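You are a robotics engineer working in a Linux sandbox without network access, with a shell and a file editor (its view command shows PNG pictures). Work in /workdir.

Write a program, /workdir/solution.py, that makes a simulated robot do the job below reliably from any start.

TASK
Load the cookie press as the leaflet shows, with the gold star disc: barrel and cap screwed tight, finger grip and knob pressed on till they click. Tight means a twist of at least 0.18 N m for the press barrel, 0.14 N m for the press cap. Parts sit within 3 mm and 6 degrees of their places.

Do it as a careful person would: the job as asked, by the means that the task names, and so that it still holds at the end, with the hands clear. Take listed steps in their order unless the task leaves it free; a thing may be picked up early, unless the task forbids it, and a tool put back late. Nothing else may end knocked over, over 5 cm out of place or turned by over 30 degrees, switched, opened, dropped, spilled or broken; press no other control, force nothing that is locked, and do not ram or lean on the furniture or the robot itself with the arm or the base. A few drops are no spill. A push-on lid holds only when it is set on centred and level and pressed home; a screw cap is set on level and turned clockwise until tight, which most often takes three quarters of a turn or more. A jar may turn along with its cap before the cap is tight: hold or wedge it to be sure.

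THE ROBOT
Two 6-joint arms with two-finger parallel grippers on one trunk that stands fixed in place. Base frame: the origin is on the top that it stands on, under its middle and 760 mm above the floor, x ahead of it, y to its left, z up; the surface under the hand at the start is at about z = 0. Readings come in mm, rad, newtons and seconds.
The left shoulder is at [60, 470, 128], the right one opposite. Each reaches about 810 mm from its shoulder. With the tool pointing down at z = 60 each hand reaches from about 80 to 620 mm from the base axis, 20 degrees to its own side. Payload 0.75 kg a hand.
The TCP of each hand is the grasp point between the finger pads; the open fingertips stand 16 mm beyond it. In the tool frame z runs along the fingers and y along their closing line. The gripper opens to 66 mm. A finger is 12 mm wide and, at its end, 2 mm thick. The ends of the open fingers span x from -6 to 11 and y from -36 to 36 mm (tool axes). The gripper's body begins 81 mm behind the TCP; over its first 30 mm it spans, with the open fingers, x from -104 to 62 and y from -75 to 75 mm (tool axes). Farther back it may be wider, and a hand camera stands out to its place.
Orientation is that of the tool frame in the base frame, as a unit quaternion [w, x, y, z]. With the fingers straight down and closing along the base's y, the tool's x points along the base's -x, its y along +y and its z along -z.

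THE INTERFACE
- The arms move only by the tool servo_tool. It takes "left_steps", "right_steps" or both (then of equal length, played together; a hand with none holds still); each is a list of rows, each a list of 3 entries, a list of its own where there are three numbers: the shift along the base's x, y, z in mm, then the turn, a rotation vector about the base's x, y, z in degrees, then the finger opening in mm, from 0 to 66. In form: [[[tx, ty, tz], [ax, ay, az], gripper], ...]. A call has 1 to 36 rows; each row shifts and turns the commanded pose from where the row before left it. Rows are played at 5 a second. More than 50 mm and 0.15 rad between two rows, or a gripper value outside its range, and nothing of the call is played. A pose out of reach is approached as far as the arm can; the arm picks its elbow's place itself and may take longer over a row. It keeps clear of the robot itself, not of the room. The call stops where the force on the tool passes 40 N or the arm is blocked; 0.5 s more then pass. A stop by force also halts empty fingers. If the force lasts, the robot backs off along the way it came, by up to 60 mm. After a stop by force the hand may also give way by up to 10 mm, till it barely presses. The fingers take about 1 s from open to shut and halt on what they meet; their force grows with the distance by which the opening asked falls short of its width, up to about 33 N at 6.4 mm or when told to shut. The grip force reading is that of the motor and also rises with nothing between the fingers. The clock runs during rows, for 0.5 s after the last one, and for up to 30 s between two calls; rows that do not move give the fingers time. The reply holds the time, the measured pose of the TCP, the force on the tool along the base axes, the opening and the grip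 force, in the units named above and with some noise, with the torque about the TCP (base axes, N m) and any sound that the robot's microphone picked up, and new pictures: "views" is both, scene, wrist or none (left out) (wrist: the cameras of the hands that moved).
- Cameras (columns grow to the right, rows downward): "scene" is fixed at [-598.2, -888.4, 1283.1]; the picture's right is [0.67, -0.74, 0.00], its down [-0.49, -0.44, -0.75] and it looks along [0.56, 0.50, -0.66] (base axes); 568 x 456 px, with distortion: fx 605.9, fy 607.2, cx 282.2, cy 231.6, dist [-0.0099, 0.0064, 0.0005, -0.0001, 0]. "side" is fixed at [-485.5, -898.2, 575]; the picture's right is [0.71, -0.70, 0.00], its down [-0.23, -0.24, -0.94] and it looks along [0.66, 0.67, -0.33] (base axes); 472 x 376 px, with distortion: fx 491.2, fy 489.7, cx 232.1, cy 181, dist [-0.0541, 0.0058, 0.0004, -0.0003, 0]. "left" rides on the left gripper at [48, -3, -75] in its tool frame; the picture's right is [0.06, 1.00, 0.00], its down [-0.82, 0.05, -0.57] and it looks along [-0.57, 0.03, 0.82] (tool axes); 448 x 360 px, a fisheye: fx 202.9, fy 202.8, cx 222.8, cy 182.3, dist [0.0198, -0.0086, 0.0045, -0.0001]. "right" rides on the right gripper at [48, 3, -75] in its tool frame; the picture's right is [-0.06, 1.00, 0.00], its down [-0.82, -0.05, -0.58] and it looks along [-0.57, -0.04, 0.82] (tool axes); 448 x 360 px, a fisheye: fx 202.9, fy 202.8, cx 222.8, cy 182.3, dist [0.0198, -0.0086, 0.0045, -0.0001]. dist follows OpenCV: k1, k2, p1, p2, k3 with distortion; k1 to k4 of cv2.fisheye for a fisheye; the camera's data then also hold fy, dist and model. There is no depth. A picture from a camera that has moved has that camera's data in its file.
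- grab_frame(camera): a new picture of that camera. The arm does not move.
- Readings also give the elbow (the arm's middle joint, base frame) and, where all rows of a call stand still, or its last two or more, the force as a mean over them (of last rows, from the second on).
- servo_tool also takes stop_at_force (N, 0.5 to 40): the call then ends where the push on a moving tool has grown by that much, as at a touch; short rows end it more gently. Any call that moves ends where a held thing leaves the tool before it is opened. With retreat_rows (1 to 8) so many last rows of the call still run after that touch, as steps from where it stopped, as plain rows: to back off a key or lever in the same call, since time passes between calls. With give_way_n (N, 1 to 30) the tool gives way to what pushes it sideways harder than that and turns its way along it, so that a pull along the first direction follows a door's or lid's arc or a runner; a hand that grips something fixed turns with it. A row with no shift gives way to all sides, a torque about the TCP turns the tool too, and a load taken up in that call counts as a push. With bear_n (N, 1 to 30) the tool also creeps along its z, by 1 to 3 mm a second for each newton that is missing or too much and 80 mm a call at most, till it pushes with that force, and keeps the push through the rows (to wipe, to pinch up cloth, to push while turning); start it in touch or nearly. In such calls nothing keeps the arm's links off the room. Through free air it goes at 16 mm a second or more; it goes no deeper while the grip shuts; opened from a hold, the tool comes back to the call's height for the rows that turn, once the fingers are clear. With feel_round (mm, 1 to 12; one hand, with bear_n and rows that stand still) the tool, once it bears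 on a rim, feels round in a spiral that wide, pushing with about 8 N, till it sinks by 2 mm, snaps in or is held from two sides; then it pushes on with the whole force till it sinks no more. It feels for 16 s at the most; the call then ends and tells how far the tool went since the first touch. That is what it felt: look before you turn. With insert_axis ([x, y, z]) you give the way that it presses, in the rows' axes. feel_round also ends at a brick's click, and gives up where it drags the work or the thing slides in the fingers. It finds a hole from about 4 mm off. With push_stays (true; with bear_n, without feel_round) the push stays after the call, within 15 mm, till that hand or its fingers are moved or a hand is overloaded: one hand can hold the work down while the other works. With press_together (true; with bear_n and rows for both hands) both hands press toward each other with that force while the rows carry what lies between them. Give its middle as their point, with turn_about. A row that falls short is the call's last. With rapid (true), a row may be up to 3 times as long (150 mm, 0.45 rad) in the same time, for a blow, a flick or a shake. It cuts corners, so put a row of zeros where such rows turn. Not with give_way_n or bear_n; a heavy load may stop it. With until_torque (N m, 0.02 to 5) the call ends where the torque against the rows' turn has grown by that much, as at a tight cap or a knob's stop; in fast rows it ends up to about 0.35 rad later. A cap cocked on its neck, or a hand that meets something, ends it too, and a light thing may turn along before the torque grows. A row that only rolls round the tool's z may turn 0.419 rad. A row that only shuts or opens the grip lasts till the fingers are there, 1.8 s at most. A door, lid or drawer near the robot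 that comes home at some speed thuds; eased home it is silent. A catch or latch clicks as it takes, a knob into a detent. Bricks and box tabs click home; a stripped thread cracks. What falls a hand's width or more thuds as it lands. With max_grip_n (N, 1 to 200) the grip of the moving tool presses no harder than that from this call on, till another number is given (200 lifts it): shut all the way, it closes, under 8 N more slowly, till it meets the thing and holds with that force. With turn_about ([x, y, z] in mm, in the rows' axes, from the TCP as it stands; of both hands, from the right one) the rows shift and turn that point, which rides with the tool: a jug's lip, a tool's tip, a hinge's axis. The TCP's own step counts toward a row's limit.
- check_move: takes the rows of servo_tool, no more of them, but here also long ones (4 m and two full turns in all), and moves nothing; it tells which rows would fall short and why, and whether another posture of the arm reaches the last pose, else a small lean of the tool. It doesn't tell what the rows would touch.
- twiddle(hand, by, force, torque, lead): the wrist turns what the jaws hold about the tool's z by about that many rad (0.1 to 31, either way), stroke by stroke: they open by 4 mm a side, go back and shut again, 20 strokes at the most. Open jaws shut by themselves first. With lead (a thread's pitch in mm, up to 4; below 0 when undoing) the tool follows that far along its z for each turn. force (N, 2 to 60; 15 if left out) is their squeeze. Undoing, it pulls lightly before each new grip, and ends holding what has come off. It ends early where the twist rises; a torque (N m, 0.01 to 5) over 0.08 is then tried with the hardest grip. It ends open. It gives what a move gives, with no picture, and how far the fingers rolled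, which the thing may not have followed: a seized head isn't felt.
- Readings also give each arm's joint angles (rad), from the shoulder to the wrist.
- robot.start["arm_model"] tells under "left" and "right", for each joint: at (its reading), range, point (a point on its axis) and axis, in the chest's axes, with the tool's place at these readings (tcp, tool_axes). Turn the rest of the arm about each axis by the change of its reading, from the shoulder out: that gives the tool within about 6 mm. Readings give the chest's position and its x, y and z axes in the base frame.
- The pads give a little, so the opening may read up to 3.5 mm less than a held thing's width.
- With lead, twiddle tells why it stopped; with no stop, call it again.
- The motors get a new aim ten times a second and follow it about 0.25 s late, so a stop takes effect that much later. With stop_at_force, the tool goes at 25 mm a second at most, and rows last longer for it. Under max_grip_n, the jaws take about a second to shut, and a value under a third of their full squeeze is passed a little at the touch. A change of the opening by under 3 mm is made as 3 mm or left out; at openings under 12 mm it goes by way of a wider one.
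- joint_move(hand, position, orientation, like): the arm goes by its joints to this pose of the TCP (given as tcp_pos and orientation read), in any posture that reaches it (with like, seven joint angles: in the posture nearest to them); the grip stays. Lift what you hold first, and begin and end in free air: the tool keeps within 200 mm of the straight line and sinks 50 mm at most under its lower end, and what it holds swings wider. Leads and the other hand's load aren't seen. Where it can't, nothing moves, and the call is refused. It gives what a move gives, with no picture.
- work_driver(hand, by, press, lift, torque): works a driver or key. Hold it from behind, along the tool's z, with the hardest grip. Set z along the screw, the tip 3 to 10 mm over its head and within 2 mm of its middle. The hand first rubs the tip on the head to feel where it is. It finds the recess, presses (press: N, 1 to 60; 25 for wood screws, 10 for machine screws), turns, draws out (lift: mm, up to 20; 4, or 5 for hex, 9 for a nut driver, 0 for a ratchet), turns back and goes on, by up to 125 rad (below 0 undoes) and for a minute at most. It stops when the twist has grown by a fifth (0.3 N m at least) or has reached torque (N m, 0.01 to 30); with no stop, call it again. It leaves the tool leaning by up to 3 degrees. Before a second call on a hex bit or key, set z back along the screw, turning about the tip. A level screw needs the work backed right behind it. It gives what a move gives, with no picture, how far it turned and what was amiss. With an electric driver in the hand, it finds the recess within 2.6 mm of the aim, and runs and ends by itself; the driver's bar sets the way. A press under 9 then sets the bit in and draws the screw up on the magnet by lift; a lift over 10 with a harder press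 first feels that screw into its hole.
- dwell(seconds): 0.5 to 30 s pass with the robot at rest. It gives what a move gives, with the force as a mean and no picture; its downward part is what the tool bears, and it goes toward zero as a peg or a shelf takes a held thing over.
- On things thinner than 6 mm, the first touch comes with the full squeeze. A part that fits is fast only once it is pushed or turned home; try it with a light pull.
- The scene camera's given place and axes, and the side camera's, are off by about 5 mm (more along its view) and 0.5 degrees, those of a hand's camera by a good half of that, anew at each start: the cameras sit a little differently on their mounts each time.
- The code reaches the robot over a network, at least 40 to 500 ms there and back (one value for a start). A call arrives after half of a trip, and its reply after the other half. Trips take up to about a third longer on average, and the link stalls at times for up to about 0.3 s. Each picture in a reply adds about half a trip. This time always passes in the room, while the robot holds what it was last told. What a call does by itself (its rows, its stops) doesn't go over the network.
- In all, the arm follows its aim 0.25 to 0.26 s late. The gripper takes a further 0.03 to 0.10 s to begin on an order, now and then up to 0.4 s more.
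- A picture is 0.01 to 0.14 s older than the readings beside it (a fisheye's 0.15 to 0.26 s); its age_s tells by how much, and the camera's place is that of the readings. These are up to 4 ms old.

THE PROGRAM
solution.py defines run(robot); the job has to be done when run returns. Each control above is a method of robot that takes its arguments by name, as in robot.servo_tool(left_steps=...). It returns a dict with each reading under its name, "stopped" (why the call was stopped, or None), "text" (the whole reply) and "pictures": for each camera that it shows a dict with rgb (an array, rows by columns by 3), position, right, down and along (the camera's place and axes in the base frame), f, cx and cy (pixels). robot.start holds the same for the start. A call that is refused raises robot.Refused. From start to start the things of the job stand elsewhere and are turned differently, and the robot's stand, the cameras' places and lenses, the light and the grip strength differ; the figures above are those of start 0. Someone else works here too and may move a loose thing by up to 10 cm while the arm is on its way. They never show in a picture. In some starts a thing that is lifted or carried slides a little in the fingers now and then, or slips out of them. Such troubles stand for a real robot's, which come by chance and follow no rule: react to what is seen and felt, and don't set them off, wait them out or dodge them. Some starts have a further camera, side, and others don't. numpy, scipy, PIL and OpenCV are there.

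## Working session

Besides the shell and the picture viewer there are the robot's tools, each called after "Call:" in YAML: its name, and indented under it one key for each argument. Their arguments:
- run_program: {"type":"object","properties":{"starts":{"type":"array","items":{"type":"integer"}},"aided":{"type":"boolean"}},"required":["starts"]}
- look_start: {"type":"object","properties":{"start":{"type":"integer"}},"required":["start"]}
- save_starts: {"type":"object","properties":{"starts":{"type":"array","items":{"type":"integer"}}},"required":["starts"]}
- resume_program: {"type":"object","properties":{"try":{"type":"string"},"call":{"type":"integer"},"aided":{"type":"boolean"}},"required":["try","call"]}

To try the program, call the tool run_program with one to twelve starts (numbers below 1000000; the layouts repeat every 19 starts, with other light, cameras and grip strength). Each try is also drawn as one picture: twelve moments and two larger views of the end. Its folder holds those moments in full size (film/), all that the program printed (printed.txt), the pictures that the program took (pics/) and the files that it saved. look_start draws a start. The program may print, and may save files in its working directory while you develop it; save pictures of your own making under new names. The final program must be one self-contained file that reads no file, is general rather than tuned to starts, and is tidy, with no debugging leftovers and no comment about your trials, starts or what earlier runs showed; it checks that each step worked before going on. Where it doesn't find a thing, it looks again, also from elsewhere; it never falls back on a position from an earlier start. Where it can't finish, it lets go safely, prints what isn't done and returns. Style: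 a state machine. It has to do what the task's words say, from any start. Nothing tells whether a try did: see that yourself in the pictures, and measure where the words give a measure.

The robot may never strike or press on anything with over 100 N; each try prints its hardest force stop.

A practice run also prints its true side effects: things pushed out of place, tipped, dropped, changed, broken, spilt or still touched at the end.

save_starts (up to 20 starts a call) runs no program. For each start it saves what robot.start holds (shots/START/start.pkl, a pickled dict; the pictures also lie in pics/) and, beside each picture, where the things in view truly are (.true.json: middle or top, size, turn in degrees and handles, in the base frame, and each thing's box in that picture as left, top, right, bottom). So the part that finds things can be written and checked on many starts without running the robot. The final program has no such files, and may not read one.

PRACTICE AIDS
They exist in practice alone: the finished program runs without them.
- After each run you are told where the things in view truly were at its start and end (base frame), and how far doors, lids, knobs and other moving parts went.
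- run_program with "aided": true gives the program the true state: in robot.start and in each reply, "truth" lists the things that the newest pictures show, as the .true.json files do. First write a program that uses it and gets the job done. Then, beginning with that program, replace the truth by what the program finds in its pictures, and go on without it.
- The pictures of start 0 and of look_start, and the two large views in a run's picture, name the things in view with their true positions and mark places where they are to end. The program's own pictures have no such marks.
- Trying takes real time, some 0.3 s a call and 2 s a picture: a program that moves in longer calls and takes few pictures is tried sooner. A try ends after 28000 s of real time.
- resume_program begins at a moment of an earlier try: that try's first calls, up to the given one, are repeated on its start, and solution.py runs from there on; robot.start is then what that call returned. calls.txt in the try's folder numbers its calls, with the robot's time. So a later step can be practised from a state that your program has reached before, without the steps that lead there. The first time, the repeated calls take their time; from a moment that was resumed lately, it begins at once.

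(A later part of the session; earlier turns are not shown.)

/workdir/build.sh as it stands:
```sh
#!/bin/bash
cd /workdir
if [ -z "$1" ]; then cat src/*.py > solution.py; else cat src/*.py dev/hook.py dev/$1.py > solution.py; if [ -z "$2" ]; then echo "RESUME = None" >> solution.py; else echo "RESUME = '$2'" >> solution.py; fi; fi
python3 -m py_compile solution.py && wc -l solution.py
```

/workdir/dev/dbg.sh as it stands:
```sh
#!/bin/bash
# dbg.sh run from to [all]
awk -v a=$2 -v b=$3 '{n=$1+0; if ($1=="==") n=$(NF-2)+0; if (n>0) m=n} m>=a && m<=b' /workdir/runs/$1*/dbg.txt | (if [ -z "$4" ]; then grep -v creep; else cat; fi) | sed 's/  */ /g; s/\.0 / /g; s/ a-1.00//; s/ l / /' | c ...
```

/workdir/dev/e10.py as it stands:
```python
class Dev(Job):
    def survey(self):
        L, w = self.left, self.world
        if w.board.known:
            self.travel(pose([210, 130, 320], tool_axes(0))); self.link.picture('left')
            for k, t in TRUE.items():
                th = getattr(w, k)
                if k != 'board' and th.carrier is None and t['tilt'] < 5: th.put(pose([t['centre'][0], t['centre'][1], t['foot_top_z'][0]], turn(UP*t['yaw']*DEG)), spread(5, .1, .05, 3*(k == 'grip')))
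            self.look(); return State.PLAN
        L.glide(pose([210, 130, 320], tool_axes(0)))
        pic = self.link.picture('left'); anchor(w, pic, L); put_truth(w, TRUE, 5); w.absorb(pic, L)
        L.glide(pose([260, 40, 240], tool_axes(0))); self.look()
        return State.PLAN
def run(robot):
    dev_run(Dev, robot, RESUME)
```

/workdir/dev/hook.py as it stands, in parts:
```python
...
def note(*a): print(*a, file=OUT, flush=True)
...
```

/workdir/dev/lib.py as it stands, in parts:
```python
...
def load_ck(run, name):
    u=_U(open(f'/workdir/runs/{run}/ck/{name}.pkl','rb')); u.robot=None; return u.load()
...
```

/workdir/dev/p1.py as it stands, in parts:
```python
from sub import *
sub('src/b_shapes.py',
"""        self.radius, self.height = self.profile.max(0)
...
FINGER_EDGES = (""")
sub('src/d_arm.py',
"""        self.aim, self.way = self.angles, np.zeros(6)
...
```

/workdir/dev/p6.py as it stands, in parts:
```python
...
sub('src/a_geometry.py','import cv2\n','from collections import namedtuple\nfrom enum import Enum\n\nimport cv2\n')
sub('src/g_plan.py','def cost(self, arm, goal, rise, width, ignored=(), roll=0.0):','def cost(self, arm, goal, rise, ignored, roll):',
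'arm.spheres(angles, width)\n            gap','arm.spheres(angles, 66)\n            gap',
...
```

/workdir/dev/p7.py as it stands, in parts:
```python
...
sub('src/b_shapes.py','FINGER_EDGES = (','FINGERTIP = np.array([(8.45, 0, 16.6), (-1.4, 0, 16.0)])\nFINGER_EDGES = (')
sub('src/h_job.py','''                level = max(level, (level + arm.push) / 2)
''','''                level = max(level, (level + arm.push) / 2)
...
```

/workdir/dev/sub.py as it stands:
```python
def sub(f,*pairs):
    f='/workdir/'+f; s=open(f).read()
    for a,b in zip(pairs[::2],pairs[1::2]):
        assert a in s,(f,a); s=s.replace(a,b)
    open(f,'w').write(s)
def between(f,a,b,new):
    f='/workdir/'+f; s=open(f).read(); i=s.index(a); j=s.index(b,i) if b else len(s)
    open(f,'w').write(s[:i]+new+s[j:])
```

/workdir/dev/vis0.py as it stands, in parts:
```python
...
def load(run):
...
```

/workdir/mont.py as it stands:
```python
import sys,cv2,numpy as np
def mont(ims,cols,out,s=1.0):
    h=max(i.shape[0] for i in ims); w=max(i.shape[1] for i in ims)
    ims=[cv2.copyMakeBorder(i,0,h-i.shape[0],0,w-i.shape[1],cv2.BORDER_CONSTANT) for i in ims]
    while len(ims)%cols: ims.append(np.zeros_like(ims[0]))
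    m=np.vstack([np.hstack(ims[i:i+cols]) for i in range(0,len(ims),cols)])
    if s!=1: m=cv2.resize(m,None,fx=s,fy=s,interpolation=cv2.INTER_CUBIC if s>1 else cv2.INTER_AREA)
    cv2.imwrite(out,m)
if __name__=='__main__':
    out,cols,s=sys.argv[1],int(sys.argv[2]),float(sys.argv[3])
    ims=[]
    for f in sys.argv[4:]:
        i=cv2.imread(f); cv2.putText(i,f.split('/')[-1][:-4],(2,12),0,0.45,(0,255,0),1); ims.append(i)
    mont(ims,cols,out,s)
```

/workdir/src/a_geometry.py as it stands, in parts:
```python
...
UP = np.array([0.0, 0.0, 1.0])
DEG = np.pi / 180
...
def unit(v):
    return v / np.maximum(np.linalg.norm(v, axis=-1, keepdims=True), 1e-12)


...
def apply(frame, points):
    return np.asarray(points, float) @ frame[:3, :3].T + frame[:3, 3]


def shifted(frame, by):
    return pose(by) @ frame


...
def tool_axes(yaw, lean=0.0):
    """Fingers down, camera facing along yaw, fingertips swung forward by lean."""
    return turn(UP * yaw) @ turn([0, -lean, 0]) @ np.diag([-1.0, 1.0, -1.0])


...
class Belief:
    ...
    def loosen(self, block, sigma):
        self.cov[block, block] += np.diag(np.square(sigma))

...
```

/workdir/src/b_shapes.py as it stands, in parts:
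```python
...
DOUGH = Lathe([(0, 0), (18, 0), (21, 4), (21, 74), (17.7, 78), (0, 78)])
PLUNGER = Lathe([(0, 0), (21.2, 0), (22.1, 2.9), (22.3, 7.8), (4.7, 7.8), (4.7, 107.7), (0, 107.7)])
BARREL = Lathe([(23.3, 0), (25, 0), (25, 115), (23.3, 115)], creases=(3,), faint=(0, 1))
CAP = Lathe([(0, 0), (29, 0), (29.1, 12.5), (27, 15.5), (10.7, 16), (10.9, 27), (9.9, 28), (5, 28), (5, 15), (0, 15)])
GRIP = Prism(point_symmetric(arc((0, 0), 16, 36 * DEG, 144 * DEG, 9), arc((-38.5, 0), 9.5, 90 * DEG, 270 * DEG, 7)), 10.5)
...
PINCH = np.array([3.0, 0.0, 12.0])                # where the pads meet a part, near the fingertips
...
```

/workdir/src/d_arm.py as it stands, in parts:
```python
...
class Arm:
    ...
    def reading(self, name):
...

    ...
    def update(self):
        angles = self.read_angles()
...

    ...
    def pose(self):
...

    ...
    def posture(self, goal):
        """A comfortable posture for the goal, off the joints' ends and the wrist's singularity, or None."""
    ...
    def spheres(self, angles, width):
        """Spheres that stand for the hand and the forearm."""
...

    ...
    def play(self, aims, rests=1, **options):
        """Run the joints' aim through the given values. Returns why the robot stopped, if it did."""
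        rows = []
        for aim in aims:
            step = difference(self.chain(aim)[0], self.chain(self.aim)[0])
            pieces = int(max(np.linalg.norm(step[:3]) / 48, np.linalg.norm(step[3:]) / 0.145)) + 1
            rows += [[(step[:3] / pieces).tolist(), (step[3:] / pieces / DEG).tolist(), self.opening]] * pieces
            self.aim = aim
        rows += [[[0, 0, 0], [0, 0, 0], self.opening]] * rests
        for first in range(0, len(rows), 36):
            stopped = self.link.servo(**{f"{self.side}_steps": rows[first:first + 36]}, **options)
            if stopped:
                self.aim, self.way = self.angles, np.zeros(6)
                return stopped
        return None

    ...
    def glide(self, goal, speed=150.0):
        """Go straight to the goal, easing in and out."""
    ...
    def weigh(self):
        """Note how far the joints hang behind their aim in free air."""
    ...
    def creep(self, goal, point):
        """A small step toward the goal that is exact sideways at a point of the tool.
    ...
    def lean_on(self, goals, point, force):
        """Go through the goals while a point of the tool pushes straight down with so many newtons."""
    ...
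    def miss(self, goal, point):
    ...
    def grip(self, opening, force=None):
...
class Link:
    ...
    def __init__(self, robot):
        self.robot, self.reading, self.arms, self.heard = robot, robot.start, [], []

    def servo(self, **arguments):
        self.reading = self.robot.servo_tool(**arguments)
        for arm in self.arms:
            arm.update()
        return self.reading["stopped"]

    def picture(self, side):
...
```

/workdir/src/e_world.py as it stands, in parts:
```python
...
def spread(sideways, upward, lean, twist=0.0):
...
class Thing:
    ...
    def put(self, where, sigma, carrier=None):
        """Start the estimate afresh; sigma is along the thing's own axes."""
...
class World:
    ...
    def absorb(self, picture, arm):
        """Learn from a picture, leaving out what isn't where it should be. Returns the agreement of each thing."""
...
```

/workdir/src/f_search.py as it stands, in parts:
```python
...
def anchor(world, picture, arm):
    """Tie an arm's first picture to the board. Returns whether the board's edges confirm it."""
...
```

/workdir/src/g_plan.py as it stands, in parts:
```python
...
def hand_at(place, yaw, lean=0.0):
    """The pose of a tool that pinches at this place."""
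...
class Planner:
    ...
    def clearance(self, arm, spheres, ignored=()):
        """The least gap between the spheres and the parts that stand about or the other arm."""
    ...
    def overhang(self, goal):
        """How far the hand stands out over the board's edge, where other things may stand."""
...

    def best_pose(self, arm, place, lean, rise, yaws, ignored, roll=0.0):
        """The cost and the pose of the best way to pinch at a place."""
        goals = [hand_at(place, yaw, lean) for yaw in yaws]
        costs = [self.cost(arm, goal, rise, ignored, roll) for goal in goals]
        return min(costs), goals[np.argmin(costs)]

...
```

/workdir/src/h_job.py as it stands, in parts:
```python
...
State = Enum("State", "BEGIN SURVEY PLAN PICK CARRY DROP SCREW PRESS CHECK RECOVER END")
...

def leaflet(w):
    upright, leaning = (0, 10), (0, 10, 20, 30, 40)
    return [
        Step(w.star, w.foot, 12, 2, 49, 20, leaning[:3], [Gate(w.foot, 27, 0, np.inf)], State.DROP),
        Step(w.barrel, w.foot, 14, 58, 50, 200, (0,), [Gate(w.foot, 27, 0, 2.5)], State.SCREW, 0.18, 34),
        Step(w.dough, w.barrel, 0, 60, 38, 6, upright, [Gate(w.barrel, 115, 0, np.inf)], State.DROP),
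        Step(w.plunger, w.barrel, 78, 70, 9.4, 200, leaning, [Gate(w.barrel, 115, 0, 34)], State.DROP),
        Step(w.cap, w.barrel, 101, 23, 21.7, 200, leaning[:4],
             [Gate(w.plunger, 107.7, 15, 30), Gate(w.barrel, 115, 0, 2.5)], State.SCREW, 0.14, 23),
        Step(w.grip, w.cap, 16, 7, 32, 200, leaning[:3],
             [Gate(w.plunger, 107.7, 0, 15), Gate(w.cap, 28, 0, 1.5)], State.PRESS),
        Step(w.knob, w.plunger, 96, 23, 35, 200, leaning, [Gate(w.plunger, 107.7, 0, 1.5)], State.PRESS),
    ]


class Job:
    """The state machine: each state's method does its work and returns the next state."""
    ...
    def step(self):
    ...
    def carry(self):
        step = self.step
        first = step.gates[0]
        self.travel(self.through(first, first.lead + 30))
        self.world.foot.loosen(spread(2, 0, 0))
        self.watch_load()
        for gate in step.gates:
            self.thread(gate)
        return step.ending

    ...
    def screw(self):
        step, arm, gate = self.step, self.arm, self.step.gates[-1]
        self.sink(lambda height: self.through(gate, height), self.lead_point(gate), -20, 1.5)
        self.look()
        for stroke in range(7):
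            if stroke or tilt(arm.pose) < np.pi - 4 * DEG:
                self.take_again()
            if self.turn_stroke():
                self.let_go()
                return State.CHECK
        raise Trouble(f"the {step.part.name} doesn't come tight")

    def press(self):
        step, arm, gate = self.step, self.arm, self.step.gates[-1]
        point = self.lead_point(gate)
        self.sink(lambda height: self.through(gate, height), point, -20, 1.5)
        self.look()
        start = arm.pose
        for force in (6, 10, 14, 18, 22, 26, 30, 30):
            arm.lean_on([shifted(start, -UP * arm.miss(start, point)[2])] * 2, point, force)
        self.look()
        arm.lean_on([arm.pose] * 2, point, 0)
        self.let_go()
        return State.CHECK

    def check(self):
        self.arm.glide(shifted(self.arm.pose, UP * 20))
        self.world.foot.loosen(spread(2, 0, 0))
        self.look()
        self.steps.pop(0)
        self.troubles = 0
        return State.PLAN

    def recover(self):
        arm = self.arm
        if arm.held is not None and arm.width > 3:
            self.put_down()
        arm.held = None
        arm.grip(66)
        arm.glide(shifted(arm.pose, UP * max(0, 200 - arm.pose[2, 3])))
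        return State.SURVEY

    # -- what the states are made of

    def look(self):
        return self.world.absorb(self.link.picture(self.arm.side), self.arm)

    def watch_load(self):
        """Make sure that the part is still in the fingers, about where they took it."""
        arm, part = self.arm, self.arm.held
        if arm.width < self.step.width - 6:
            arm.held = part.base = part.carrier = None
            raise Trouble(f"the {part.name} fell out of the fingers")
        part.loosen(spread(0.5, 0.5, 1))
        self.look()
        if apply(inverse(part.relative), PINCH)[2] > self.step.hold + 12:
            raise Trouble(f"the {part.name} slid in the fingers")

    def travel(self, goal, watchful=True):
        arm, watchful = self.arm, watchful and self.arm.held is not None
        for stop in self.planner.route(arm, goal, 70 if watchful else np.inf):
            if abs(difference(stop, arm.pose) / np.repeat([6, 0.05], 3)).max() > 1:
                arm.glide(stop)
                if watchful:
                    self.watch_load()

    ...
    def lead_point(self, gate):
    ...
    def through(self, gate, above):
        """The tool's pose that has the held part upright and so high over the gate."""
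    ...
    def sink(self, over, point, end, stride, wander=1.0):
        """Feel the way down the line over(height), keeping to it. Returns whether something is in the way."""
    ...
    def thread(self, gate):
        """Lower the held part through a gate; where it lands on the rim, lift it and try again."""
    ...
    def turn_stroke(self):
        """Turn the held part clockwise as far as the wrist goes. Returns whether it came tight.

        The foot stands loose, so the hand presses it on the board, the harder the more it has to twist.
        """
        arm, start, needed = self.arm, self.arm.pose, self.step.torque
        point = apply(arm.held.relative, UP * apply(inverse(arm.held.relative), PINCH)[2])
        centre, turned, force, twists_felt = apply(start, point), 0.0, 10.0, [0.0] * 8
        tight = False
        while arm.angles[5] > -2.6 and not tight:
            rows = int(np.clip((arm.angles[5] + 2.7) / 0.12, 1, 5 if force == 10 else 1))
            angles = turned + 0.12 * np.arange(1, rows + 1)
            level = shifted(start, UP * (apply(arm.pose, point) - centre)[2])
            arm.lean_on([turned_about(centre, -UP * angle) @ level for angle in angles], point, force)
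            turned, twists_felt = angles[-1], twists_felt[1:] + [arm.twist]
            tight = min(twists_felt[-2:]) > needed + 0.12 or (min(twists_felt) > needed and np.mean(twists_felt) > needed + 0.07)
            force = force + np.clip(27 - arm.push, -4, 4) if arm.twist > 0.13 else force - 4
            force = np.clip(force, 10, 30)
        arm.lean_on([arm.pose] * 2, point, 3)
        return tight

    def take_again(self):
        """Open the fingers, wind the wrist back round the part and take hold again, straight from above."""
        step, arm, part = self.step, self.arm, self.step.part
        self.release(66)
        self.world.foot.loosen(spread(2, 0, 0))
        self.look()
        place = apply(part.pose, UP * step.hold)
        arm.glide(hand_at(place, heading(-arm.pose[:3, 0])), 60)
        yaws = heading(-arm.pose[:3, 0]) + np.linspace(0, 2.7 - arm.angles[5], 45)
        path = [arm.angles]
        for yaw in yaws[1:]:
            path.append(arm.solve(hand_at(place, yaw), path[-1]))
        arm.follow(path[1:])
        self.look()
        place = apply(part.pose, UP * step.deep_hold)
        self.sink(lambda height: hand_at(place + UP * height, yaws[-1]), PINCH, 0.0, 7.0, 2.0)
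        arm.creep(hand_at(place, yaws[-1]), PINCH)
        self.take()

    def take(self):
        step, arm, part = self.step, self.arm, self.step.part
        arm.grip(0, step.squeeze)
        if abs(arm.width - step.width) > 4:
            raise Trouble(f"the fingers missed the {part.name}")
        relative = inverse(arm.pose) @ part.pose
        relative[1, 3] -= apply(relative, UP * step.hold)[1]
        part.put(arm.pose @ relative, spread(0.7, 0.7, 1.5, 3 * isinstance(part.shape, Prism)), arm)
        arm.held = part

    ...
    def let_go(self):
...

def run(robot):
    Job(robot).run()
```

```bash
cd /workdir/dev; python3 - <<'E'
from sub import *
sub('src/d_arm.py','self.aim, self.way = self.angles, np.zeros(6)','self.aim, self.way = self.angles + self.droop, np.zeros(6)')
sub('src/b_shapes.py','(4.7, 107.7), (0, 107.7)])','(4.7, 107.7), (0, 107.7)], creases=(5,))',
'(9.9, 28), (5, 28), (5, 15), (0, 15)])','(9.9, 28), (5.7, 28), (5.7, 15),\n             (0, 15)], creases=(7,))')
sub('src/h_job.py','spread(0.7, 0.7, 1.5, 3 *','spread(0.7, 0.7, 0.5, 3 *','''        part.loosen(spread(0.5, 0.5, 1))
        self.look()
        if apply''','''        part.loosen(spread(0.4, 0.7, 0.25))
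        self.look()
        if apply''','''            if self.turn_stroke():
''','''            tight = self.turn_stroke()
            self.ease_off()
            if tight:
''','''        arm.lean_on([arm.pose] * 2, point, 3)
''','','''        arm.lean_on([arm.pose] * 2, point, 0)
''','''        self.ease_off()
''','''    def take_again(self):''','''    def ease_off(self):
        """Stop pressing and lift a hair, so that the fingers drag nothing along when they open."""
        arm, goal = self.arm, shifted(self.arm.pose, UP * 2.5)
        arm.lean_on([arm.pose] * 2, PINCH, 1)
        for _ in range(6):
            if arm.miss(goal, PINCH)[2] > 1:
                arm.creep(shifted(arm.pose, UP * 1.5), PINCH)
        arm.weigh()

    def take_again(self):''')
E
cd ..; ./build.sh e10
```

```text
1557 solution.py
```

Call:
run_program:
  starts: [1]
  aided: true

```text
start 1: the program ran to its end; ended at 753 s after 639 calls; force stops 0; side effects: press dough broken; picture: runs/017_start1/film.png
truly, at the start (base frame, mm): cookie press foot middle [211.0, 62.0, 26.0], turned -80.0 degrees; star disc middle [130.0, 149.0, 21.0], turned -80.0 degrees; dough log middle [227.0, 267.0, 51.0], turned -80.0 degrees; press plunger middle [310.0, -48.0, 66.0], turned -80.0 degrees; press barrel middle [270.0, 188.0, 70.0], turned -80.0 degrees; press cap middle [180.0, -55.0, 26.0], turned -80.0 degrees; finger grip middle [314.0, 79.0, 18.0], turned -80.0 degrees; plunger knob middle [284.0, -134.0, 28.0], turned -80.0 degrees; wire bail middle [307.0, 450.0, 299.0], turned to 0.0 degrees (shut 0.0, open 115.0); bottle stopper middle [307.0, 450.0, 305.0], turned 28.0 degrees; glass water bottle middle [307.0, 450.0, 153.0], turned 28.0 degrees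; beach stone middle [451.0, 433.0, 162.0], turned 54.0 degrees; beach stone middle [444.0, 478.0, 160.0], turned -143.0 degrees; cup of rice middle [400.0, -491.0, 26.0], turned 8.0 degrees; beach stone middle [482.0, 391.0, 162.0], turned 117.0 degrees; beach stone middle [484.0, 421.0, 145.0], turned -97.0 degrees
truly, at the end (base frame, mm): cookie press foot middle [200.0, 78.0, 26.0], turned -158.0 degrees; star disc middle [200.0, 78.0, 25.0], turned 153.0 degrees; dough log middle [200.0, 79.0, 60.0], turned -157.0 degrees; press plunger middle [201.0, 78.0, 149.0], turned -141.0 degrees; press barrel middle [200.0, 78.0, 83.0], turned -35.0 degrees; press cap middle [200.0, 78.0, 143.0], turned 19.0 degrees; finger grip middle [200.0, 78.0, 151.0], turned -56.0 degrees; plunger knob middle [201.0, 78.0, 207.0], turned -44.0 degrees; orange half middle [340.0, -293.0, 28.0], turned 9.0 degrees; orange half middle [350.0, -362.0, 28.0], turned 8.0 degrees; baking board middle [230.0, 65.0, 10.0], turned -80.0 degrees; fruit plate middle [365.0, -325.0, 11.0], turned 8.0 degrees; orange half middle [405.0, -319.0, 28.0], turned 8.0 degrees; clover disc middle [115.0, 238.0, 21.0], turned -80.0 degrees; cup of rice middle [400.0, -491.0, 26.0], turned 8.0 degrees; wire bail middle [307.0, 450.0, 299.0], turned to 0.0 degrees (shut 0.0, open 115.0)
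truly, parts that move: wire bail turns from 0 (shut) to 115 (open) degrees: 0 at the start, 0 to 0 on the way, 0 at the end
```

```bash
cd /workdir/runs/017_start1; grep "==" dbg.txt | awk '{printf "%s %s %s; ", $2,$3,$(NF-2)}'; echo; python3 - <<'E'
import pickle
log=pickle.load(open('log.pkl','rb')); last=None
for i,(n,k,r) in enumerate(log):
    T={t['name']:t for t in r.get('truth',[])}
    if i>280 and 'dough log' in T and 'press plunger' in T:
        v=(T['dough log']['centre'][2],T['press plunger']['centre'][2])
        if v!=last: print(i,v,end='; ')
        last=v
E
a=$(grep "== SCREW cap" dbg.txt | awk '{print $(NF-2)}'); echo; /workdir/dev/dbg.sh 017 $a 700 | grep -v glide | cut -c1-170
```

```text
BEGIN star 0; SURVEY star 3; PLAN star 7; PICK star 7; CARRY star 19; DROP star 40; CHECK star 42; PLAN barrel 44; PICK barrel 44; CARRY barrel 65; SCREW barrel 87; CHECK barrel 161; PLAN dough 163; PICK dough 163; CARRY dough 181; DROP dough 231; CHECK dough 233; PLAN plunger 235; PICK plunger 235; CARRY plunger 257; DROP plunger 295; CHECK plunger 297; PLAN cap 299; PICK cap 299; CARRY cap 316; SCREW cap 366; CHECK cap 437; PLAN finger 439; PICK finger 439; CARRY finger 455; PRESS finger 530; CHECK finger 556; PLAN knob 558; PICK knob 558; CARRY knob 575; PRESS knob 604; CHECK knob 637; PLAN t 639; 
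281 (65.0, 196.0); 282 (65.0, 195.0); 283 (65.0, 192.0); 285 (65.0, 191.0); 287 (65.0, 187.0); 288 (65.0, 183.0); 289 (65.0, 182.0); 290 (65.0, 178.0); 291 (65.0, 174.0); 292 (65.0, 170.0); 293 (65.0, 165.0); 294 (65.0, 161.0); 295 (65.0, 159.0); 296 (65.0, 158.0); 388 (66.0, 159.0); 389 (67.0, 160.0); 390 (65.0, 158.0); 410 (66.0, 159.0); 411 (67.0, 160.0); 412 (65.0, 158.0); 432 (66.0, 159.0); 435 (67.0, 160.0); 436 (65.0, 158.0); 554 (66.0, 159.0); 555 (65.0, 158.0); 611 (64.0, 157.0); 613 (64.0, 155.0); 615 (63.0, 154.0); 616 (62.0, 152.0); 617 (62.0, 151.0); 618 (61.0, 150.0); 620 (61.0, 149.0); 621 (60.0, 147.0); 623 (58.0, 144.0); 624 (56.0, 140.0); 625 (54.0, 136.0); 626 (59.0, 147.0); 627 (60.0, 148.0); 632 (60.0, 149.0); 634 (61.0, 149.0); 635 (61.0, 150.0); 636 (60.0, 149.0); 
== SCREW cap t 437 call 366 cpu 35
372 look cap [206.6 66.6 132.7] t0.2 a0.76 (true [206 64 133] y73 t0) barrel [206.5 67.1 25.6] t0.5 (true [206 64 26] y19 t0) rel [2.5 0.1 33 2.3 -0.3]
373 lean 10 q6 2.04 z 153.2 [-0.6 0 0.5] tilt 0.4 F [-2 6.3 11.1] Tz 0.05 w 20.4 
374 lean 10 q6 1.44 z 153 [-0.8 -0.5 0.2] tilt 0.3 F [-0.6 3.2 10.6] Tz 0.05 w 20.4 
375 lean 10 q6 0.84 z 152.8 [-1 -0.2 0.3] tilt 0.4 F [-1.9 5.4 11.5] Tz 0.05 w 20.4 
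376 lean 10 q6 0.26 z 152.7 [-0.9 -0.2 0.1] tilt 0.5 F [-0.4 3.6 9.9] Tz 0.03 w 20.4 
377 lean 10 q6 -0.33 z 152.5 [-0.7 0.4 0.1] tilt 0.5 F [-1.7 3.6 8.6] Tz 0.02 w 20.4 
378 lean 10 q6 -0.91 z 152.4 [-0.6 -0 0.1] tilt 0.7 F [2 -2.4 9.7] Tz 0.05 w 20.4 
379 lean 10 q6 -1.51 z 152 [-0.7 0.1 0.4] tilt 0.5 F [3.1 -6 9.3] Tz 0.02 w 20.4 
380 lean 10 q6 -2.11 z 151.9 [-0.4 -0 0.1] tilt 0.5 F [2.4 -5.8 10.1] Tz 0.04 w 20.4 
381 lean 10 q6 -2.59 z 151.8 [-0.4 -0.5 0.1] tilt 0.5 F [2.3 -5 8.2] Tz 0.02 w 20.4 
382 lean 10 q6 -2.72 z 151.7 [-0.5 -0 0.1] tilt 0.4 F [2.8 -5.7 8.8] Tz 0.02 w 20.4 
383 lean 1 q6 -2.72 z 151.9 [0.1 1 -0.2] tilt 0.4 F [1.4 -3.6 0.8] Tz 0.00 w 20.4 
390 grip 66 force 0.2 F [1 -1.4 -2.5] Tz -0.03 w 65.9 
391 look cap [205.3 70.9 130.9] t1.7 a0.85 (true [204 68 131] y122 t0) barrel [206 71.7 25.7] t0.5 a0.69 (true [204 68 26] y17 t0) 
395 look cap [205.5 71 131.3] t1.6 a0.86 (true [204 68 131] y122 t0) barrel [205.7 71.7 25.7] t0.5 a0.09 (true [204 68 26] y17 t0) LOW barrel 0.09 
397 grip 0 200 force 32.7 F [1 -3.1 0.4] Tz 0.02 w 20.8 
398 lean 10 q6 2.10 z 154.1 [0.4 0.1 0.5] tilt 0.6 F [-0.2 0.5 12.8] Tz 0.06 w 20.8 
399 lean 10 q6 1.49 z 154 [0.3 0.3 0.2] tilt 0.8 F [-2.6 5.9 12.1] Tz 0.03 w 20.8 
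400 lean 10 q6 0.89 z 153.8 [0.3 0.2 0.2] tilt 0.8 F [-2.2 4.9 12.1] Tz 0.05 w 20.8 
401 lean 10 q6 0.30 z 153.6 [0.1 0.6 0.2] tilt 0.8 F [-0.6 3.6 12.2] Tz 0.00 w 20.8 
402 lean 10 q6 -0.30 z 153.3 [-0.2 1 0.3] tilt 0.6 F [-1.1 3.7 10.5] Tz 0.04 w 20.8 
403 lean 10 q6 -0.90 z 152.4 [-0.3 1.7 0.9] tilt 0.5 F [0.1 0 15.5] Tz 0.05 w 20.6 
404 lean 10 q6 -1.49 z 151.8 [0.2 1.2 0.5] tilt 0.4 F [0.2 0.7 16.5] Tz 0.03 w 20.4 
405 lean 10 q6 -2.09 z 151.3 [0.3 0.5 0.6] tilt 0.3 F [-1.3 2 13.7] Tz 0.07 w 20.4 
406 lean 10 q6 -2.70 z 151 [0 0.3 0.3] tilt 0.3 F [-1.4 2.2 14.4] Tz 0.03 w 20.4 
407 lean 1 q6 -2.70 z 151 [-0.1 0.1 0.0] tilt 0.1 F [1.1 -2.3 0.8] Tz 0.02 w 20.4 
412 grip 66 force 0.2 F [-0.4 0.3 -1.3] Tz 0.02 w 65.9 
413 look cap [204.8 71.5 129.8] t1.2 a0.88 (true [204 68 130] y-177 t0) barrel [205.4 71.6 25.7] t0.5 a0.71 (true [204 68 26] y15 t0) 
417 look cap [204.9 71.8 130.0] t1.3 a0.78 (true [204 68 130] y-177 t0) barrel [205.2 71.9 25.7] t0.5 a0.19 (true [204 68 26] y15 t0) LOW barrel 0.19 
419 grip 0 200 force 32.5 F [2.1 -4.1 0.0] Tz -0.01 w 20.8 
420 lean 10 q6 2.10 z 151.8 [0.2 -0.1 0.4] tilt 0.1 F [0.8 -1.8 12.3] Tz 0.03 w 20.8 
421 lean 10 q6 1.50 z 151.6 [0.4 0.6 0.2] tilt 0.1 F [-1.5 1.8 9.6] Tz 0.05 w 20.8 
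422 lean 10 q6 0.91 z 150.6 [0.3 0.8 1.0] tilt 0.4 F [-2.6 5.1 8.7] Tz 0.10 w 20.6 
423 lean 10 q6 0.32 z 150 [0.7 0.8 0.6] tilt 0.4 F [-1 4.1 10.2] Tz 0.19 w 20.4 
424 lean 14 q6 0.20 z 149.5 [0.6 0.6 0.5] tilt 0.3 F [0.8 -4.5 20.6] Tz 0.16 w 20.4 
425 lean 18 q6 0.09 z 149.4 [0.8 0.8 0.1] tilt 0.3 F [0.4 -2.1 23.5] Tz 0.26 w 20.4 
426 lean 22 q6 -0.02 z 149.3 [0.8 0.8 0.1] tilt 0.3 F [0.5 -2.3 28.5] Tz 0.27 w 20.4 
427 lean 20 q6 -0.15 z 149.3 [0.7 0.8 -0.0] tilt 0.3 F [0.2 -1.8 14.6] Tz 0.25 w 20.4 
428 lean 24 q6 -0.25 z 149.3 [0.5 0.5 0.1] tilt 0.3 F [0.5 -2.8 30.0] Tz 0.39 w 20.4 
429 lean 21 q6 -0.39 z 149.3 [-0.1 0.3 -0.1] tilt 0.3 F [0.1 -2.2 14.6] Tz 0.27 w 20.4 
430 lean 1 q6 -0.38 z 149.8 [0.7 0.2 -0.4] tilt 0.3 F [-0.1 0.3 -0.2] Tz 0.03 w 20.6 
436 grip 46.7 force 0.1 F [1.3 -2.3 -1.5] Tz -0.01 w 46.4 
== CHECK cap t 543 call 437 cpu 38
439 look cap [203.7 75.1 127.6] t1.2 a0.85 (true [202 73 129] y19 t0) barrel [203.8 76.3 25.7] t0.5 (true [202 73 26] y-35 t0) 
== PLAN finger grip t 545 call 439 cpu 38
== PICK finger grip t 545 call 439 cpu 39
443 look grip [316.1 77.7 11.9] t0 a0.84 (true [314 79 12] y-80 t0) 
445 look grip [316.1 77.8 11.9] t0 a0.68 (true [314 79 12] y-80 t0) 
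451 look grip [316.1 77.9 12.0] t0 a0.66 (true [314 79 12] y-80 t0) 
452 grip 0 200 force 32.9 F [0.9 1.1 1.7] Tz 0.04 w 31.7 
453 look grip [316 78.2 12.5] t0.2 a0.80 (true [314 79 12] y-80 t0) cap [203.6 75.1 127.6] t1.2 (true [202 73 129] y19 t0) rel [4.8 0.1 18.1 -19.5 -0.0]
455 look grip [314.9 79.6 39.9] t1.2 a0.87 (true [313 80 38] y-81 t1) cap [203.5 75.1 127.6] t1.2 (true [202 73 129] y19 t0) rel [4.9 0.2 17.6 -19.6 0.2]
== CARRY finger grip t 564 call 455 cpu 41
457 look grip [307.9 80.1 104.3] t1.1 a0.93 (true [306 80 103] y-74 t1) cap [203.5 75.2 128.0] t1.3 a0.95 (true [202 73 129] y19 t0) rel [5 0 17.7 -19.8 0.0]
459 look grip [295.6 75.2 176.6] t1.4 a0.88 (true [294 75 174] y-65 t1) cap [203.3 75.2 128.5] t0.4 a0.87 (true [202 73 129] y19 t0) rel [5 0 17.6 -19.8 -0.0]
461 look grip [287.6 72.4 241.6] t0.6 a0.93 (true [286 72 240] y-56 t0) cap [203.3 75.2 128.6] t0.3 a0.94 (true [202 73 129] y19 t0) rel [5.1 0.1 17.7 -19.9 -0.0]
463 look grip [245.8 75.7 245.8] t0.1 a0.93 (true [244 74 244] y-56 t0) cap [203.4 75.1 128.5] t0.3 a0.90 (true [202 73 129] y19 t0) rel [5.2 -0 17.8 -19.8 0.2]
465 look grip [203.2 74.5 240.5] t0.3 a0.89 (true [202 72 240] y-56 t0) cap [203.4 75.1 128.5] t0.3 a0.76 (true [202 73 129] y19 t0) rel [5.1 -0 18 -19.8 0.3]
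466 look grip [203.2 74.5 240.5] t0.3 a0.90 (true [202 72 240] y-56 t0) cap [203.6 75 128.5] t0.3 a0.78 (true [202 73 129] y19 t0) rel [5.1 -0.1 18 -19.7 0.5]
468 look grip [202.7 76 228.3] t0.3 a0.88 (true [201 73 227] y-56 t0) cap [203.5 75.1 128.5] t0.3 a0.92 (true [202 73 129] y19 t0) rel [5.1 -0.1 18 -19.6 0.6]
474 look grip [203.7 75.5 214.9] t0.5 a0.89 (true [202 73 213] y-55 t1) cap [203.5 75 128.5] t0.3 a0.90 (true [202 73 129] y19 t0) rel [5.1 -0.1 18.1 -19.6 0.6]
487 look grip [202.8 75.1 172.2] t0.1 a0.86 (true [201 73 171] y-56 t1) cap [203.5 75 128.5] t0.2 a0.90 (true [202 73 129] y19 t0) rel [5.1 -0.1 18.1 -19.6 0.6]
492 look grip [203.1 74.3 160.1] t0.3 a0.78 (true [202 72 159] y-56 t0) cap [203.4 75 128.5] t0.2 a1.00 (true [202 73 129] y19 t0) rel [5.1 -0.1 18.2 -19.5 0.5]
500 look grip [202.5 75.2 168.3] t3.5 a0.80 (true [201 73 164] y-56 t5) cap [203.5 74.7 128.6] t0.2 a0.95 (true [202 73 129] y19 t0) rel [5.2 -0.4 18.4 -22.6 0.3]
505 look grip [203.5 74.5 160.6] t0.5 a0.70 (true [203 72 159] y-55 t1) cap [203.5 74.8 128.6] t0.2 a0.95 (true [202 73 129] y19 t0) rel [5.3 -0.4 18.4 -23 0.1]
519 look grip [203.8 74.9 165.6] t0.8 a0.79 (true [203 73 165] y-56 t1) cap [203.5 74.9 128.6] t0.2 a0.94 (true [202 73 129] y19 t0) rel [5.4 -0.4 18.5 -23.5 0.3]
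524 look grip [203.4 75.2 159.1] t1.3 a0.75 (true [203 73 158] y-56 t2) cap [203.4 74.8 128.6] t0.2 a0.96 (true [202 73 129] y19 t0) rel [5.4 -0.4 18.5 -23.6 0.2]
== PRESS finger grip t 638 call 530 cpu 47
538 look grip [203.3 74.2 146.2] t0.2 a0.70 (true [202 72 146] y-56 t0) cap [203.4 74.7 128.6] t0.2 a0.86 (true [202 73 129] y19 t0) rel [5.4 -0.4 18.5 -23.6 0.3]
539 lean 6 q6 -0.08 z 146.1 [0 -0.3 0.1] tilt 0.2 F [-0.1 -0.3 10.3] Tz -0.01 w 31.7 
540 lean 10 q6 -0.08 z 145.9 [0.2 -0.9 0.2] tilt 0.2 F [-0.8 1.4 11.7] Tz -0.02 w 31.7 
541 lean 14 q6 -0.09 z 145.9 [0.1 -1 0.0] tilt 0.3 F [0 2.3 15.0] Tz 0.01 w 31.7 
542 lean 18 q6 -0.08 z 145.8 [0.2 -1.2 0.1] tilt 0.3 F [-0.3 -0.5 20.1] Tz -0.01 w 31.7 
543 lean 22 q6 -0.08 z 144.9 [0.5 -1.4 0.9] tilt 0.5 F [1.2 -3 22.5] Tz -0.02 w 31.7 {'heard': 'snap'} ['heard: snap']
544 lean 26 q6 -0.08 z 144.4 [0.4 -1.5 0.5] tilt 0.4 F [1.7 -5.4 27.1] Tz -0.03 w 31.7 
545 lean 30 q6 -0.08 z 144.3 [0.5 -1.7 0.1] tilt 0.5 F [1.7 -4.7 31.2] Tz 0.03 w 31.7 
546 lean 30 q6 -0.08 z 144.2 [0.4 -1.5 0.1] tilt 0.4 F [1.9 -5.7 34.4] Tz -0.03 w 31.7 
547 look grip [202.7 75.4 144.4] t0.4 a0.60 (true [202 73 145] y-56 t0) cap [203.3 74.8 128.7] t0.2 a0.67 (true [202 73 129] y19 t0) rel [5.4 -0.4 18.4 -23.6 0.4]
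548 lean 1 q6 -0.09 z 151.3 [0.4 0.2 -0.1] tilt 0.2 F [0.4 -2.5 -2.5] Tz 0.02 w 31.7 
555 grip 57 force 0.1 F [-0.6 -1 0.7] Tz 0.00 w 56.7 
== CHECK finger grip t 666 call 556 cpu 48
558 look grip [201.9 79.1 145.1] t0.9 a0.80 (true [200 78 145] y-56 t0) cap [201.7 79.4 128.7] t0.2 a0.85 (true [200 78 129] y19 t0) 
== PLAN knob t 668 call 558 cpu 48
== PICK knob t 668 call 558 cpu 49
561 look knob [279.6 -133.7 12.0] t0 a0.71 (true [284 -134 12] y-80 t0) 
563 look knob [279.6 -133.6 12.1] t0 a0.83 (true [284 -134 12] y-80 t0) 
571 look knob [279.7 -133.6 12.1] t0 a0.81 (true [284 -134 12] y-80 t0) 
572 grip 0 200 force 33 F [-1.2 3.7 2.8] Tz 0.04 w 34 
573 look knob [280.1 -133.1 12.8] t0.3 a0.86 (true [285 -134 12] y-80 t0) plunger [202.1 79.6 104.3] t0.1 (true [200 78 104] y-141 t0) rel [13.3 -0 29.6 -28.7 0.0]
575 look knob [280.1 -132.5 33.3] t1.2 a0.81 (true [284 -134 32] y-80 t1) plunger [202.1 79.6 104.3] t0.1 (true [200 78 104] y-141 t0) rel [13.4 0.1 29.1 -28.8 -0.1]
== CARRY knob t 687 call 575 cpu 50
577 look knob [270.9 -97 87.8] t2.2 a0.90 (true [274 -99 86] y-71 t2) plunger [202.1 79.6 104.3] t0.1 (true [200 78 104] y-141 t0) rel [13.5 0 29 -28.9 -0.1]
579 look knob [262.1 -62.6 138.8] t2.6 a0.81 (true [265 -65 137] y-63 t2) plunger [202.1 79.6 104.3] t0.1 (true [200 78 104] y-141 t0) rel [13.5 0 29.1 -28.9 0.0]
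581 look knob [251.3 -28.7 191.1] t2.4 a0.82 (true [253 -31 188] y-53 t2) plunger [202.1 79.6 104.3] t0.1 (true [200 78 104] y-141 t0) rel [13.6 -0.1 29.1 -29.1 0.1]
583 look knob [246.1 8.7 243.0] t0.3 a0.82 (true [247 6 241] y-44 t1) plunger [202.1 79.6 104.3] t0.1 (true [200 78 104] y-141 t0) rel [13.6 -0 29.2 -29.1 0.1]
585 look knob [222 40.8 243.8] t0.1 a0.83 (true [222 38 242] y-43 t1) plunger [202.2 80 104.3] t0.1 a0.60 (true [200 78 104] y-141 t0) rel [13.6 -0.1 29.2 -29.1 0.1]
587 look knob [200.1 80.7 242.1] t0.3 a0.88 (true [199 77 241] y-44 t0) plunger [202.3 79.9 104.3] t0.1 a0.45 (true [200 78 104] y-141 t0) rel [13.5 -0.1 29.2 -29 0.1]
588 look knob [200.1 80.7 242.2] t0.3 a0.86 (true [199 77 241] y-44 t0) plunger [202.4 79.9 104.3] t0.1 a0.54 (true [200 78 104] y-141 t0) rel [13.5 -0.1 29.2 -29 0.1]
590 look knob [202.7 80.7 228.0] t0.1 a0.92 (true [201 77 226] y-44 t0) plunger [202.4 79.8 104.3] t0.1 a0.72 (true [200 78 104] y-141 t0) rel [13.5 -0.2 29.2 -29 0.2]
596 look knob [202.6 80.3 215.5] t0.3 a0.88 (true [201 77 214] y-44 t1) plunger [202.4 79.8 104.3] t0.1 a0.72 (true [200 78 104] y-141 t0) rel [13.6 -0.2 29.1 -29 0.2]
== PRESS knob t 717 call 604 cpu 54
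622 look knob [202.6 79.1 191.7] t0.6 a0.88 (true [202 75 190] y-44 t0) plunger [202.5 79.7 104.3] t0.1 a0.85 (true [201 76 93] y-141 t1) rel [13.6 -0.2 29.1 -29.1 0.2]
623 lean 6 q6 -0.07 z 188.1 [0.7 -0.8 3.6] tilt 0.8 F [0 -0.3 10.9] Tz -0.02 w 34 
624 lean 10 q6 -0.07 z 184.6 [0.8 -1.4 3.5] tilt 1 F [-0.2 0.3 14.5] Tz 0.04 w 34 
625 lean 14 q6 -0.08 z 180.1 [0.8 -1.5 4.5] tilt 1.4 F [0.8 0.8 16.8] Tz 0.02 w 34 
626 lean 18 q6 -0.07 z 184.2 [0.1 1 -4.1] tilt 0.1 F [-1.8 2.8 36.3] Tz 0.00 w 34.2 {'heard': 'snap'} ['heard: snap']
627 lean 22 q6 -0.08 z 184.7 [0.9 -1.5 -0.5] tilt 0.7 F [-1.6 2.5 26.6] Tz 0.02 w 34 
628 lean 26 q6 -0.08 z 184.5 [0.8 -1.7 0.1] tilt 0.7 F [-0.4 -0.9 34.2] Tz -0.01 w 34 
629 lean 30 q6 -0.08 z 184.3 [0.4 -2.2 0.3] tilt 0.9 F [-0.9 1.2 38.6] Tz -0.01 w 34 
630 lean 30 q6 -0.08 z 184.3 [0.4 -2.2 0.0] tilt 0.9 F [-0.1 0.5 39.1] Tz -0.01 w 34 
631 look knob [201.8 81.1 169.2] t0.3 a0.34 (true [200 78 190] y-44 t0) plunger [202.4 79.6 104.3] t0.1 a0.75 (true [200 78 94] y-141 t0) LOW knob 0.34 rel [21.2 -0.3 42 
632 lean 1 q6 -0.08 z 204.7 [0.1 0.1 -0.5] tilt 0.1 F [-0.6 0.9 -0.5] Tz -0.03 w 34 
636 grip 60 force 0 F [0 0 -1.5] Tz 0.01 w 60.1 
== CHECK knob t 751 call 637 cpu 55
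639 look knob [201.7 81.2 192.7] t0.4 a0.85 (true [201 78 191] y-44 t0) plunger [202 80.2 104.3] t0.1 a0.78 (true [201 78 95] y-141 t0) 
== PLAN t 753 call 639 cpu 56
```

```bash
cd /workdir/dev; ./dbg.sh 017 606 622 all | awk '{print $1,$4,$(NF-4)}' | tr '\n' ';'; echo; ./dbg.sh 017 493 499 all;  ./dbg.sh 017 513 518 all; cat > t23.py <<'E'
from lib import *
job,st,T=load_ck('017_start1','604_PRESS'); L,R,w,P=job.left,job.right,job.world,job.planner
print(R.limits.T, L.angles)
place=apply(w.plunger.pose,UP*74)
for lean in (40,50,60,70,80,-50,-60,-70):
    out=[]
    for yaw in range(0,180,15):
        g=hand_at(place,(yaw+180*(lean<0))*DEG,lean*DEG); q=R.posture(g)
        if q is None: out.append('%d:-'%yaw); continue
        S=R.spheres(q,30); A=L.spheres(L.angles,34)
        gap=(np.linalg.norm(S[:,None,:3]-A[:,:3],axis=2)-S[:,3:]-A[:,3]).min()
        out.append('%d:%.0f q5 %.1f q4 %.1f'%(yaw,gap,q[4],q[3]))
    print(lean,' | '.join(out))
E
python3 t23.py
```

```text
606 209.4 1.4];607 206 1.8];608 205.7 1.6];609 203.6 1.4];610 203.5 1.8];611 202.8 2.9];612 201.7 2.5];613 200.5 1.5];614 200.4 1.6];615 198.8 3.5];616 197.7 4.5];617 196.2 3.9];618 195.5 4.6];619 195 4.6];620 194.1 4.4];621 191.9 4.5];622 [202.6 [13.6;
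493 creep z 159.5 [0.4 0.9 0.3] F [0.6 1.3 0.1] Tz 0.05 w 31.7 
494 creep z 158.5 [-0.2 -0.2 0.7] F [-0.4 -1.3 1.2] Tz 0.01 w 31.7 
495 creep z 158.6 [-0.3 -0 -1.3] F [-0.2 0.2 2.4] Tz 0.01 w 31.7 
496 creep z 157.8 [-0.1 0.3 -0.5] F [0.2 -0.2 2.2] Tz -0.01 w 31.7 
497 creep z 157.4 [-0 0.1 -0.9] F [-0.1 0.5 4.6] Tz -0.03 w 31.7 
498 creep z 156.3 [-0.5 1.1 -0.3] F [0.5 -0.2 9.0] Tz 0.03 w 31.7 
499 glide [202 77 188] [0.6 -0.2 -0.2] yaw -72 lean 20 F [0.3 -1.4 -2.8] Tz 0.00 w 31.7 
513 creep z 156.8 [-0.4 0.2 -1.2] F [1.1 -2.4 0.1] Tz 0.00 w 31.7 
514 creep z 156.8 [-0.4 0.3 -1.3] F [0.7 -3.1 2.5] Tz -0.02 w 31.7 
515 creep z 156.8 [-0.5 0.3 -1.3] F [2 -5.3 4.7] Tz -0.01 w 31.7 
516 creep z 156.8 [-0.5 0.3 -1.2] F [1.9 -3.6 5.4] Tz -0.01 w 31.7 
517 creep z 157.1 [-0.6 0.3 -1.6] F [2.1 -3.5 6.5] Tz -0.01 w 31.7 
518 glide [203 77 185] [-0.5 -0.1 2.8] yaw -72 lean 24 F [-1.6 3.7 -1.3] Tz -0.02 w 31.7 
[[-3.05 -1.82  0.03 -3.05 -1.83 -3.05]
 [ 3.05  1.22  3.11  3.05  2.2   3.05]] [ 1.2  -0.15  1.79  0.02  1.   -0.07]
40 0:-29 q5 1.7 q4 -0.7 | 15:-26 q5 1.4 q4 -0.7 | 30:-17 q5 1.1 q4 -0.6 | 45:-11 q5 0.9 q4 -0.5 | 60:-10 q5 0.7 q4 -0.3 | 75:-9 q5 0.7 q4 -0.0 | 90:-8 q5 0.7 q4 0.3 | 105:-7 q5 0.9 q4 0.5 | 120:-7 q5 1.1 q4 0.6 | 135:-8 q5 1.4 q4 0.7 | 150:-9 q5 1.6 q4 0.7 | 165:-
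50 0:-37 q5 1.6 q4 -0.9 | 15:-26 q5 1.3 q4 -0.9 | 30:-14 q5 1.0 q4 -0.9 | 45:-3 q5 0.8 q4 -0.8 | 60:5 q5 0.5 q4 -0.6 | 75:8 q5 0.4 q4 -0.0 | 90:10 q5 0.5 q4 0.6 | 105:12 q5 0.7 q4 0.8 | 120:11 q5 1.0 q4 0.9 | 135:9 q5 1.3 q4 0.9 | 150:7 q5 1.6 q4 0.9 | 165:-
60 0:-23 q5 1.6 q4 -1.0 | 15:-13 q5 1.3 q4 -1.1 | 30:-1 q5 1.0 q4 -1.1 | 45:10 q5 0.7 q4 -1.2 | 60:16 q5 0.4 q4 -1.2 | 75:- | 90:19 q5 0.3 q4 1.2 | 105:23 q5 0.7 q4 1.2 | 120:21 q5 1.0 q4 1.1 | 135:18 q5 1.3 q4 1.1 | 150:16 q5 1.6 q4 1.0 | 165:-
70 0:-8 q5 1.6 q4 -1.2 | 15:1 q5 1.3 q4 -1.3 | 30:- | 45:- | 60:- | 75:- | 90:- | 105:- | 120:- | 135:25 q5 1.3 q4 1.3 | 150:23 q5 1.6 q4 1.2 | 165:-
80 0:11 q5 1.6 q4 -1.4 | 15:- | 30:- | 45:- | 60:- | 75:- | 90:- | 105:- | 120:- | 135:- | 150:30 q5 1.6 q4 1.4 | 165:-
-50 0:-28 q5 1.6 q4 -0.9 | 15:-19 q5 1.3 q4 -0.9 | 30:-8 q5 1.0 q4 -0.9 | 45:2 q5 0.8 q4 -0.8 | 60:11 q5 0.5 q4 -0.6 | 75:- | 90:20 q5 0.5 q4 0.6 | 105:23 q5 0.7 q4 0.8 | 120:21 q5 1.0 q4 0.9 | 135:19 q5 1.3 q4 0.9 | 150:14 q5 1.6 q4 0.9 | 165:-
-60 0:-10 q5 1.6 q4 -1.0 | 15:-2 q5 1.3 q4 -1.1 | 30:7 q5 1.0 q4 -1.2 | 45:16 q5 0.7 q4 -1.2 | 60:23 q5 0.4 q4 -1.2 | 75:- | 90:27 q5 0.3 q4 1.2 | 105:30 q5 0.7 q4 1.2 | 120:28 q5 1.0 q4 1.2 | 135:26 q5 1.3 q4 1.1 | 150:24 q5 1.6 q4 1.0 | 165:-
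-70 0:9 q5 1.6 q4 -1.2 | 15:16 q5 1.3 q4 -1.3 | 30:- | 45:- | 60:- | 75:- | 90:- | 105:- | 120:- | 135:32 q5 1.3 q4 1.3 | 150:31 q5 1.6 q4 1.2 | 165:-
```

```bash
cd /workdir/dev; python3 - <<'E'
from sub import *
sub('src/d_arm.py','''        for arm in self.arms:
            arm.update()
''','''        self.heard += " " + str(self.reading.get("heard", ""))
        for arm in self.arms:
            arm.update()
''','robot, robot.start, [], []','robot, robot.start, [], ""')
between('src/h_job.py','    def press(self):','    def check(self):','''    def press(self):
        arm, gate = self.arm, self.step.gates[-1]
        point = self.lead_point(gate)
        self.link.heard = ""
        self.sink(lambda height: self.through(gate, height), point, -14, 1.5)
        pushing, pulling = arm.pose, self.right.pose
        for force in np.arange(8, 35, 3):
            if "snap" in self.link.heard or arm.miss(pushing, point)[2] > 11:
                break
            if self.bracing:
                self.right.lean_on([pulling] * 2, ROD_HOLD, -force)
            arm.lean_on([pushing] * 2, point, force)
        if self.bracing:
            for share in (0.5, 0):
                arm.lean_on([pushing] * 2, point, force * share)
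                self.right.lean_on([pulling] * 2, ROD_HOLD, -force * share)
            self.free_rod()
            arm.glide(self.through(gate, self.step.seat - gate.height + 1), 40)
        else:
            self.ease_off()
        self.let_go()
        return State.CHECK

    def brace(self):
        """Hold the rod with the other hand, so that the push on the knob doesn't crush the dough."""
        right, plunger = self.right, self.world.plunger
        now = self.left.angles
        self.left.angles = self.left.posture(self.through(self.step.gates[0], -12))
        offers = [hand_at(apply(plunger.pose, UP * 72), yaw * DEG, lean * DEG) @ pose(PINCH - ROD_HOLD)
                  for yaw in range(30, 160, 8) for lean in (52, 60, 68)]
        goal = min(offers, key=lambda goal: self.planner.side_cost(right, goal))
        self.left.angles = now

        def before(distance):
            back = -unit(goal[:3, 2] * [1, 1, 0]) * distance
            return pose(apply(plunger.pose, UP * 72) + back, goal[:3, :3]) @ pose(-ROD_HOLD)

        right.opening = 40.0
        self.travel(before(80), right)
        for distance in (30, 0):
            self.look(right)
            right.glide(before(distance), 60)
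        self.look(right)
        for _ in range(3):
            right.creep(before(0), ROD_HOLD)
        right.grip(0, 200)
        plunger.put(plunger.pose, spread(1, 1, 0.5), right)
        right.glide(shifted(right.pose, UP * 6), 30)
        self.look()

    @property
    def bracing(self):
        return self.world.plunger.carrier is self.right

    def free_rod(self):
        right, world = self.right, self.world
        right.grip(40)
        world.plunger.put(world.barrel.pose @ pose(UP * 78), spread(0.8, 1, 1), world.barrel)
        right.glide(shifted(right.pose, -unit(right.pose[:3, 2] * [1, 1, 0]) * 80), 80)
        self.travel(self.PARKING["right"], right)

''')
sub('src/h_job.py','''    def look(self):
        return self.world.absorb(self.link.picture(self.arm.side), self.arm)
''','''    def look(self, arm=None):
        arm = arm or self.arm
        return self.world.absorb(self.link.picture(arm.side), arm)
''','''    def travel(self, goal, watchful=True):
        arm, watchful = self.arm, watchful and self.arm.held is not None
''','''    def travel(self, goal, arm=None, watchful=True):
        arm = arm or self.arm
        watchful = watchful and arm.held is not None
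''','''        for gate in step.gates:
            self.thread(gate)
''','''        if step.part is self.world.knob:
            self.brace()
        for gate in step.gates:
            self.thread(gate)
''','''def leaflet(w):''','''ROD_HOLD = np.array([2.0, 0.0, 3.0])


def leaflet(w):''','w.barrel, 101,','w.barrel, 103,')
sub('src/g_plan.py','''    def best_pose(''','''    def side_cost(self, arm, goal):
        """How awkward it is to reach in from the side, under the other hand."""
        angles = arm.posture(goal)
        if angles is None:
            return np.inf
        gap = self.clearance(arm, arm.spheres(angles, 40), self.world.parts)
        return (max(12 - gap, 0) / 4) ** 2 + (max(0.8 - angles[4], 0) / 0.2) ** 2 + (max(self.overhang(goal) - 15, 0) / 15) ** 2

    def best_pose(''')
sub('dev/e10.py','def run(robot):','''    def brace(self):
        R = self.right; R.glide(pose([230, -200, 230], tool_axes(60*DEG)))
        note('anchor', anchor(self.world, self.link.picture('right'), R)); self.look(R); Job.brace(self)
def run(robot):''')
E
cd ..; ./build.sh e10 017_start1/575_CARRY
```

```text
1624 solution.py
```

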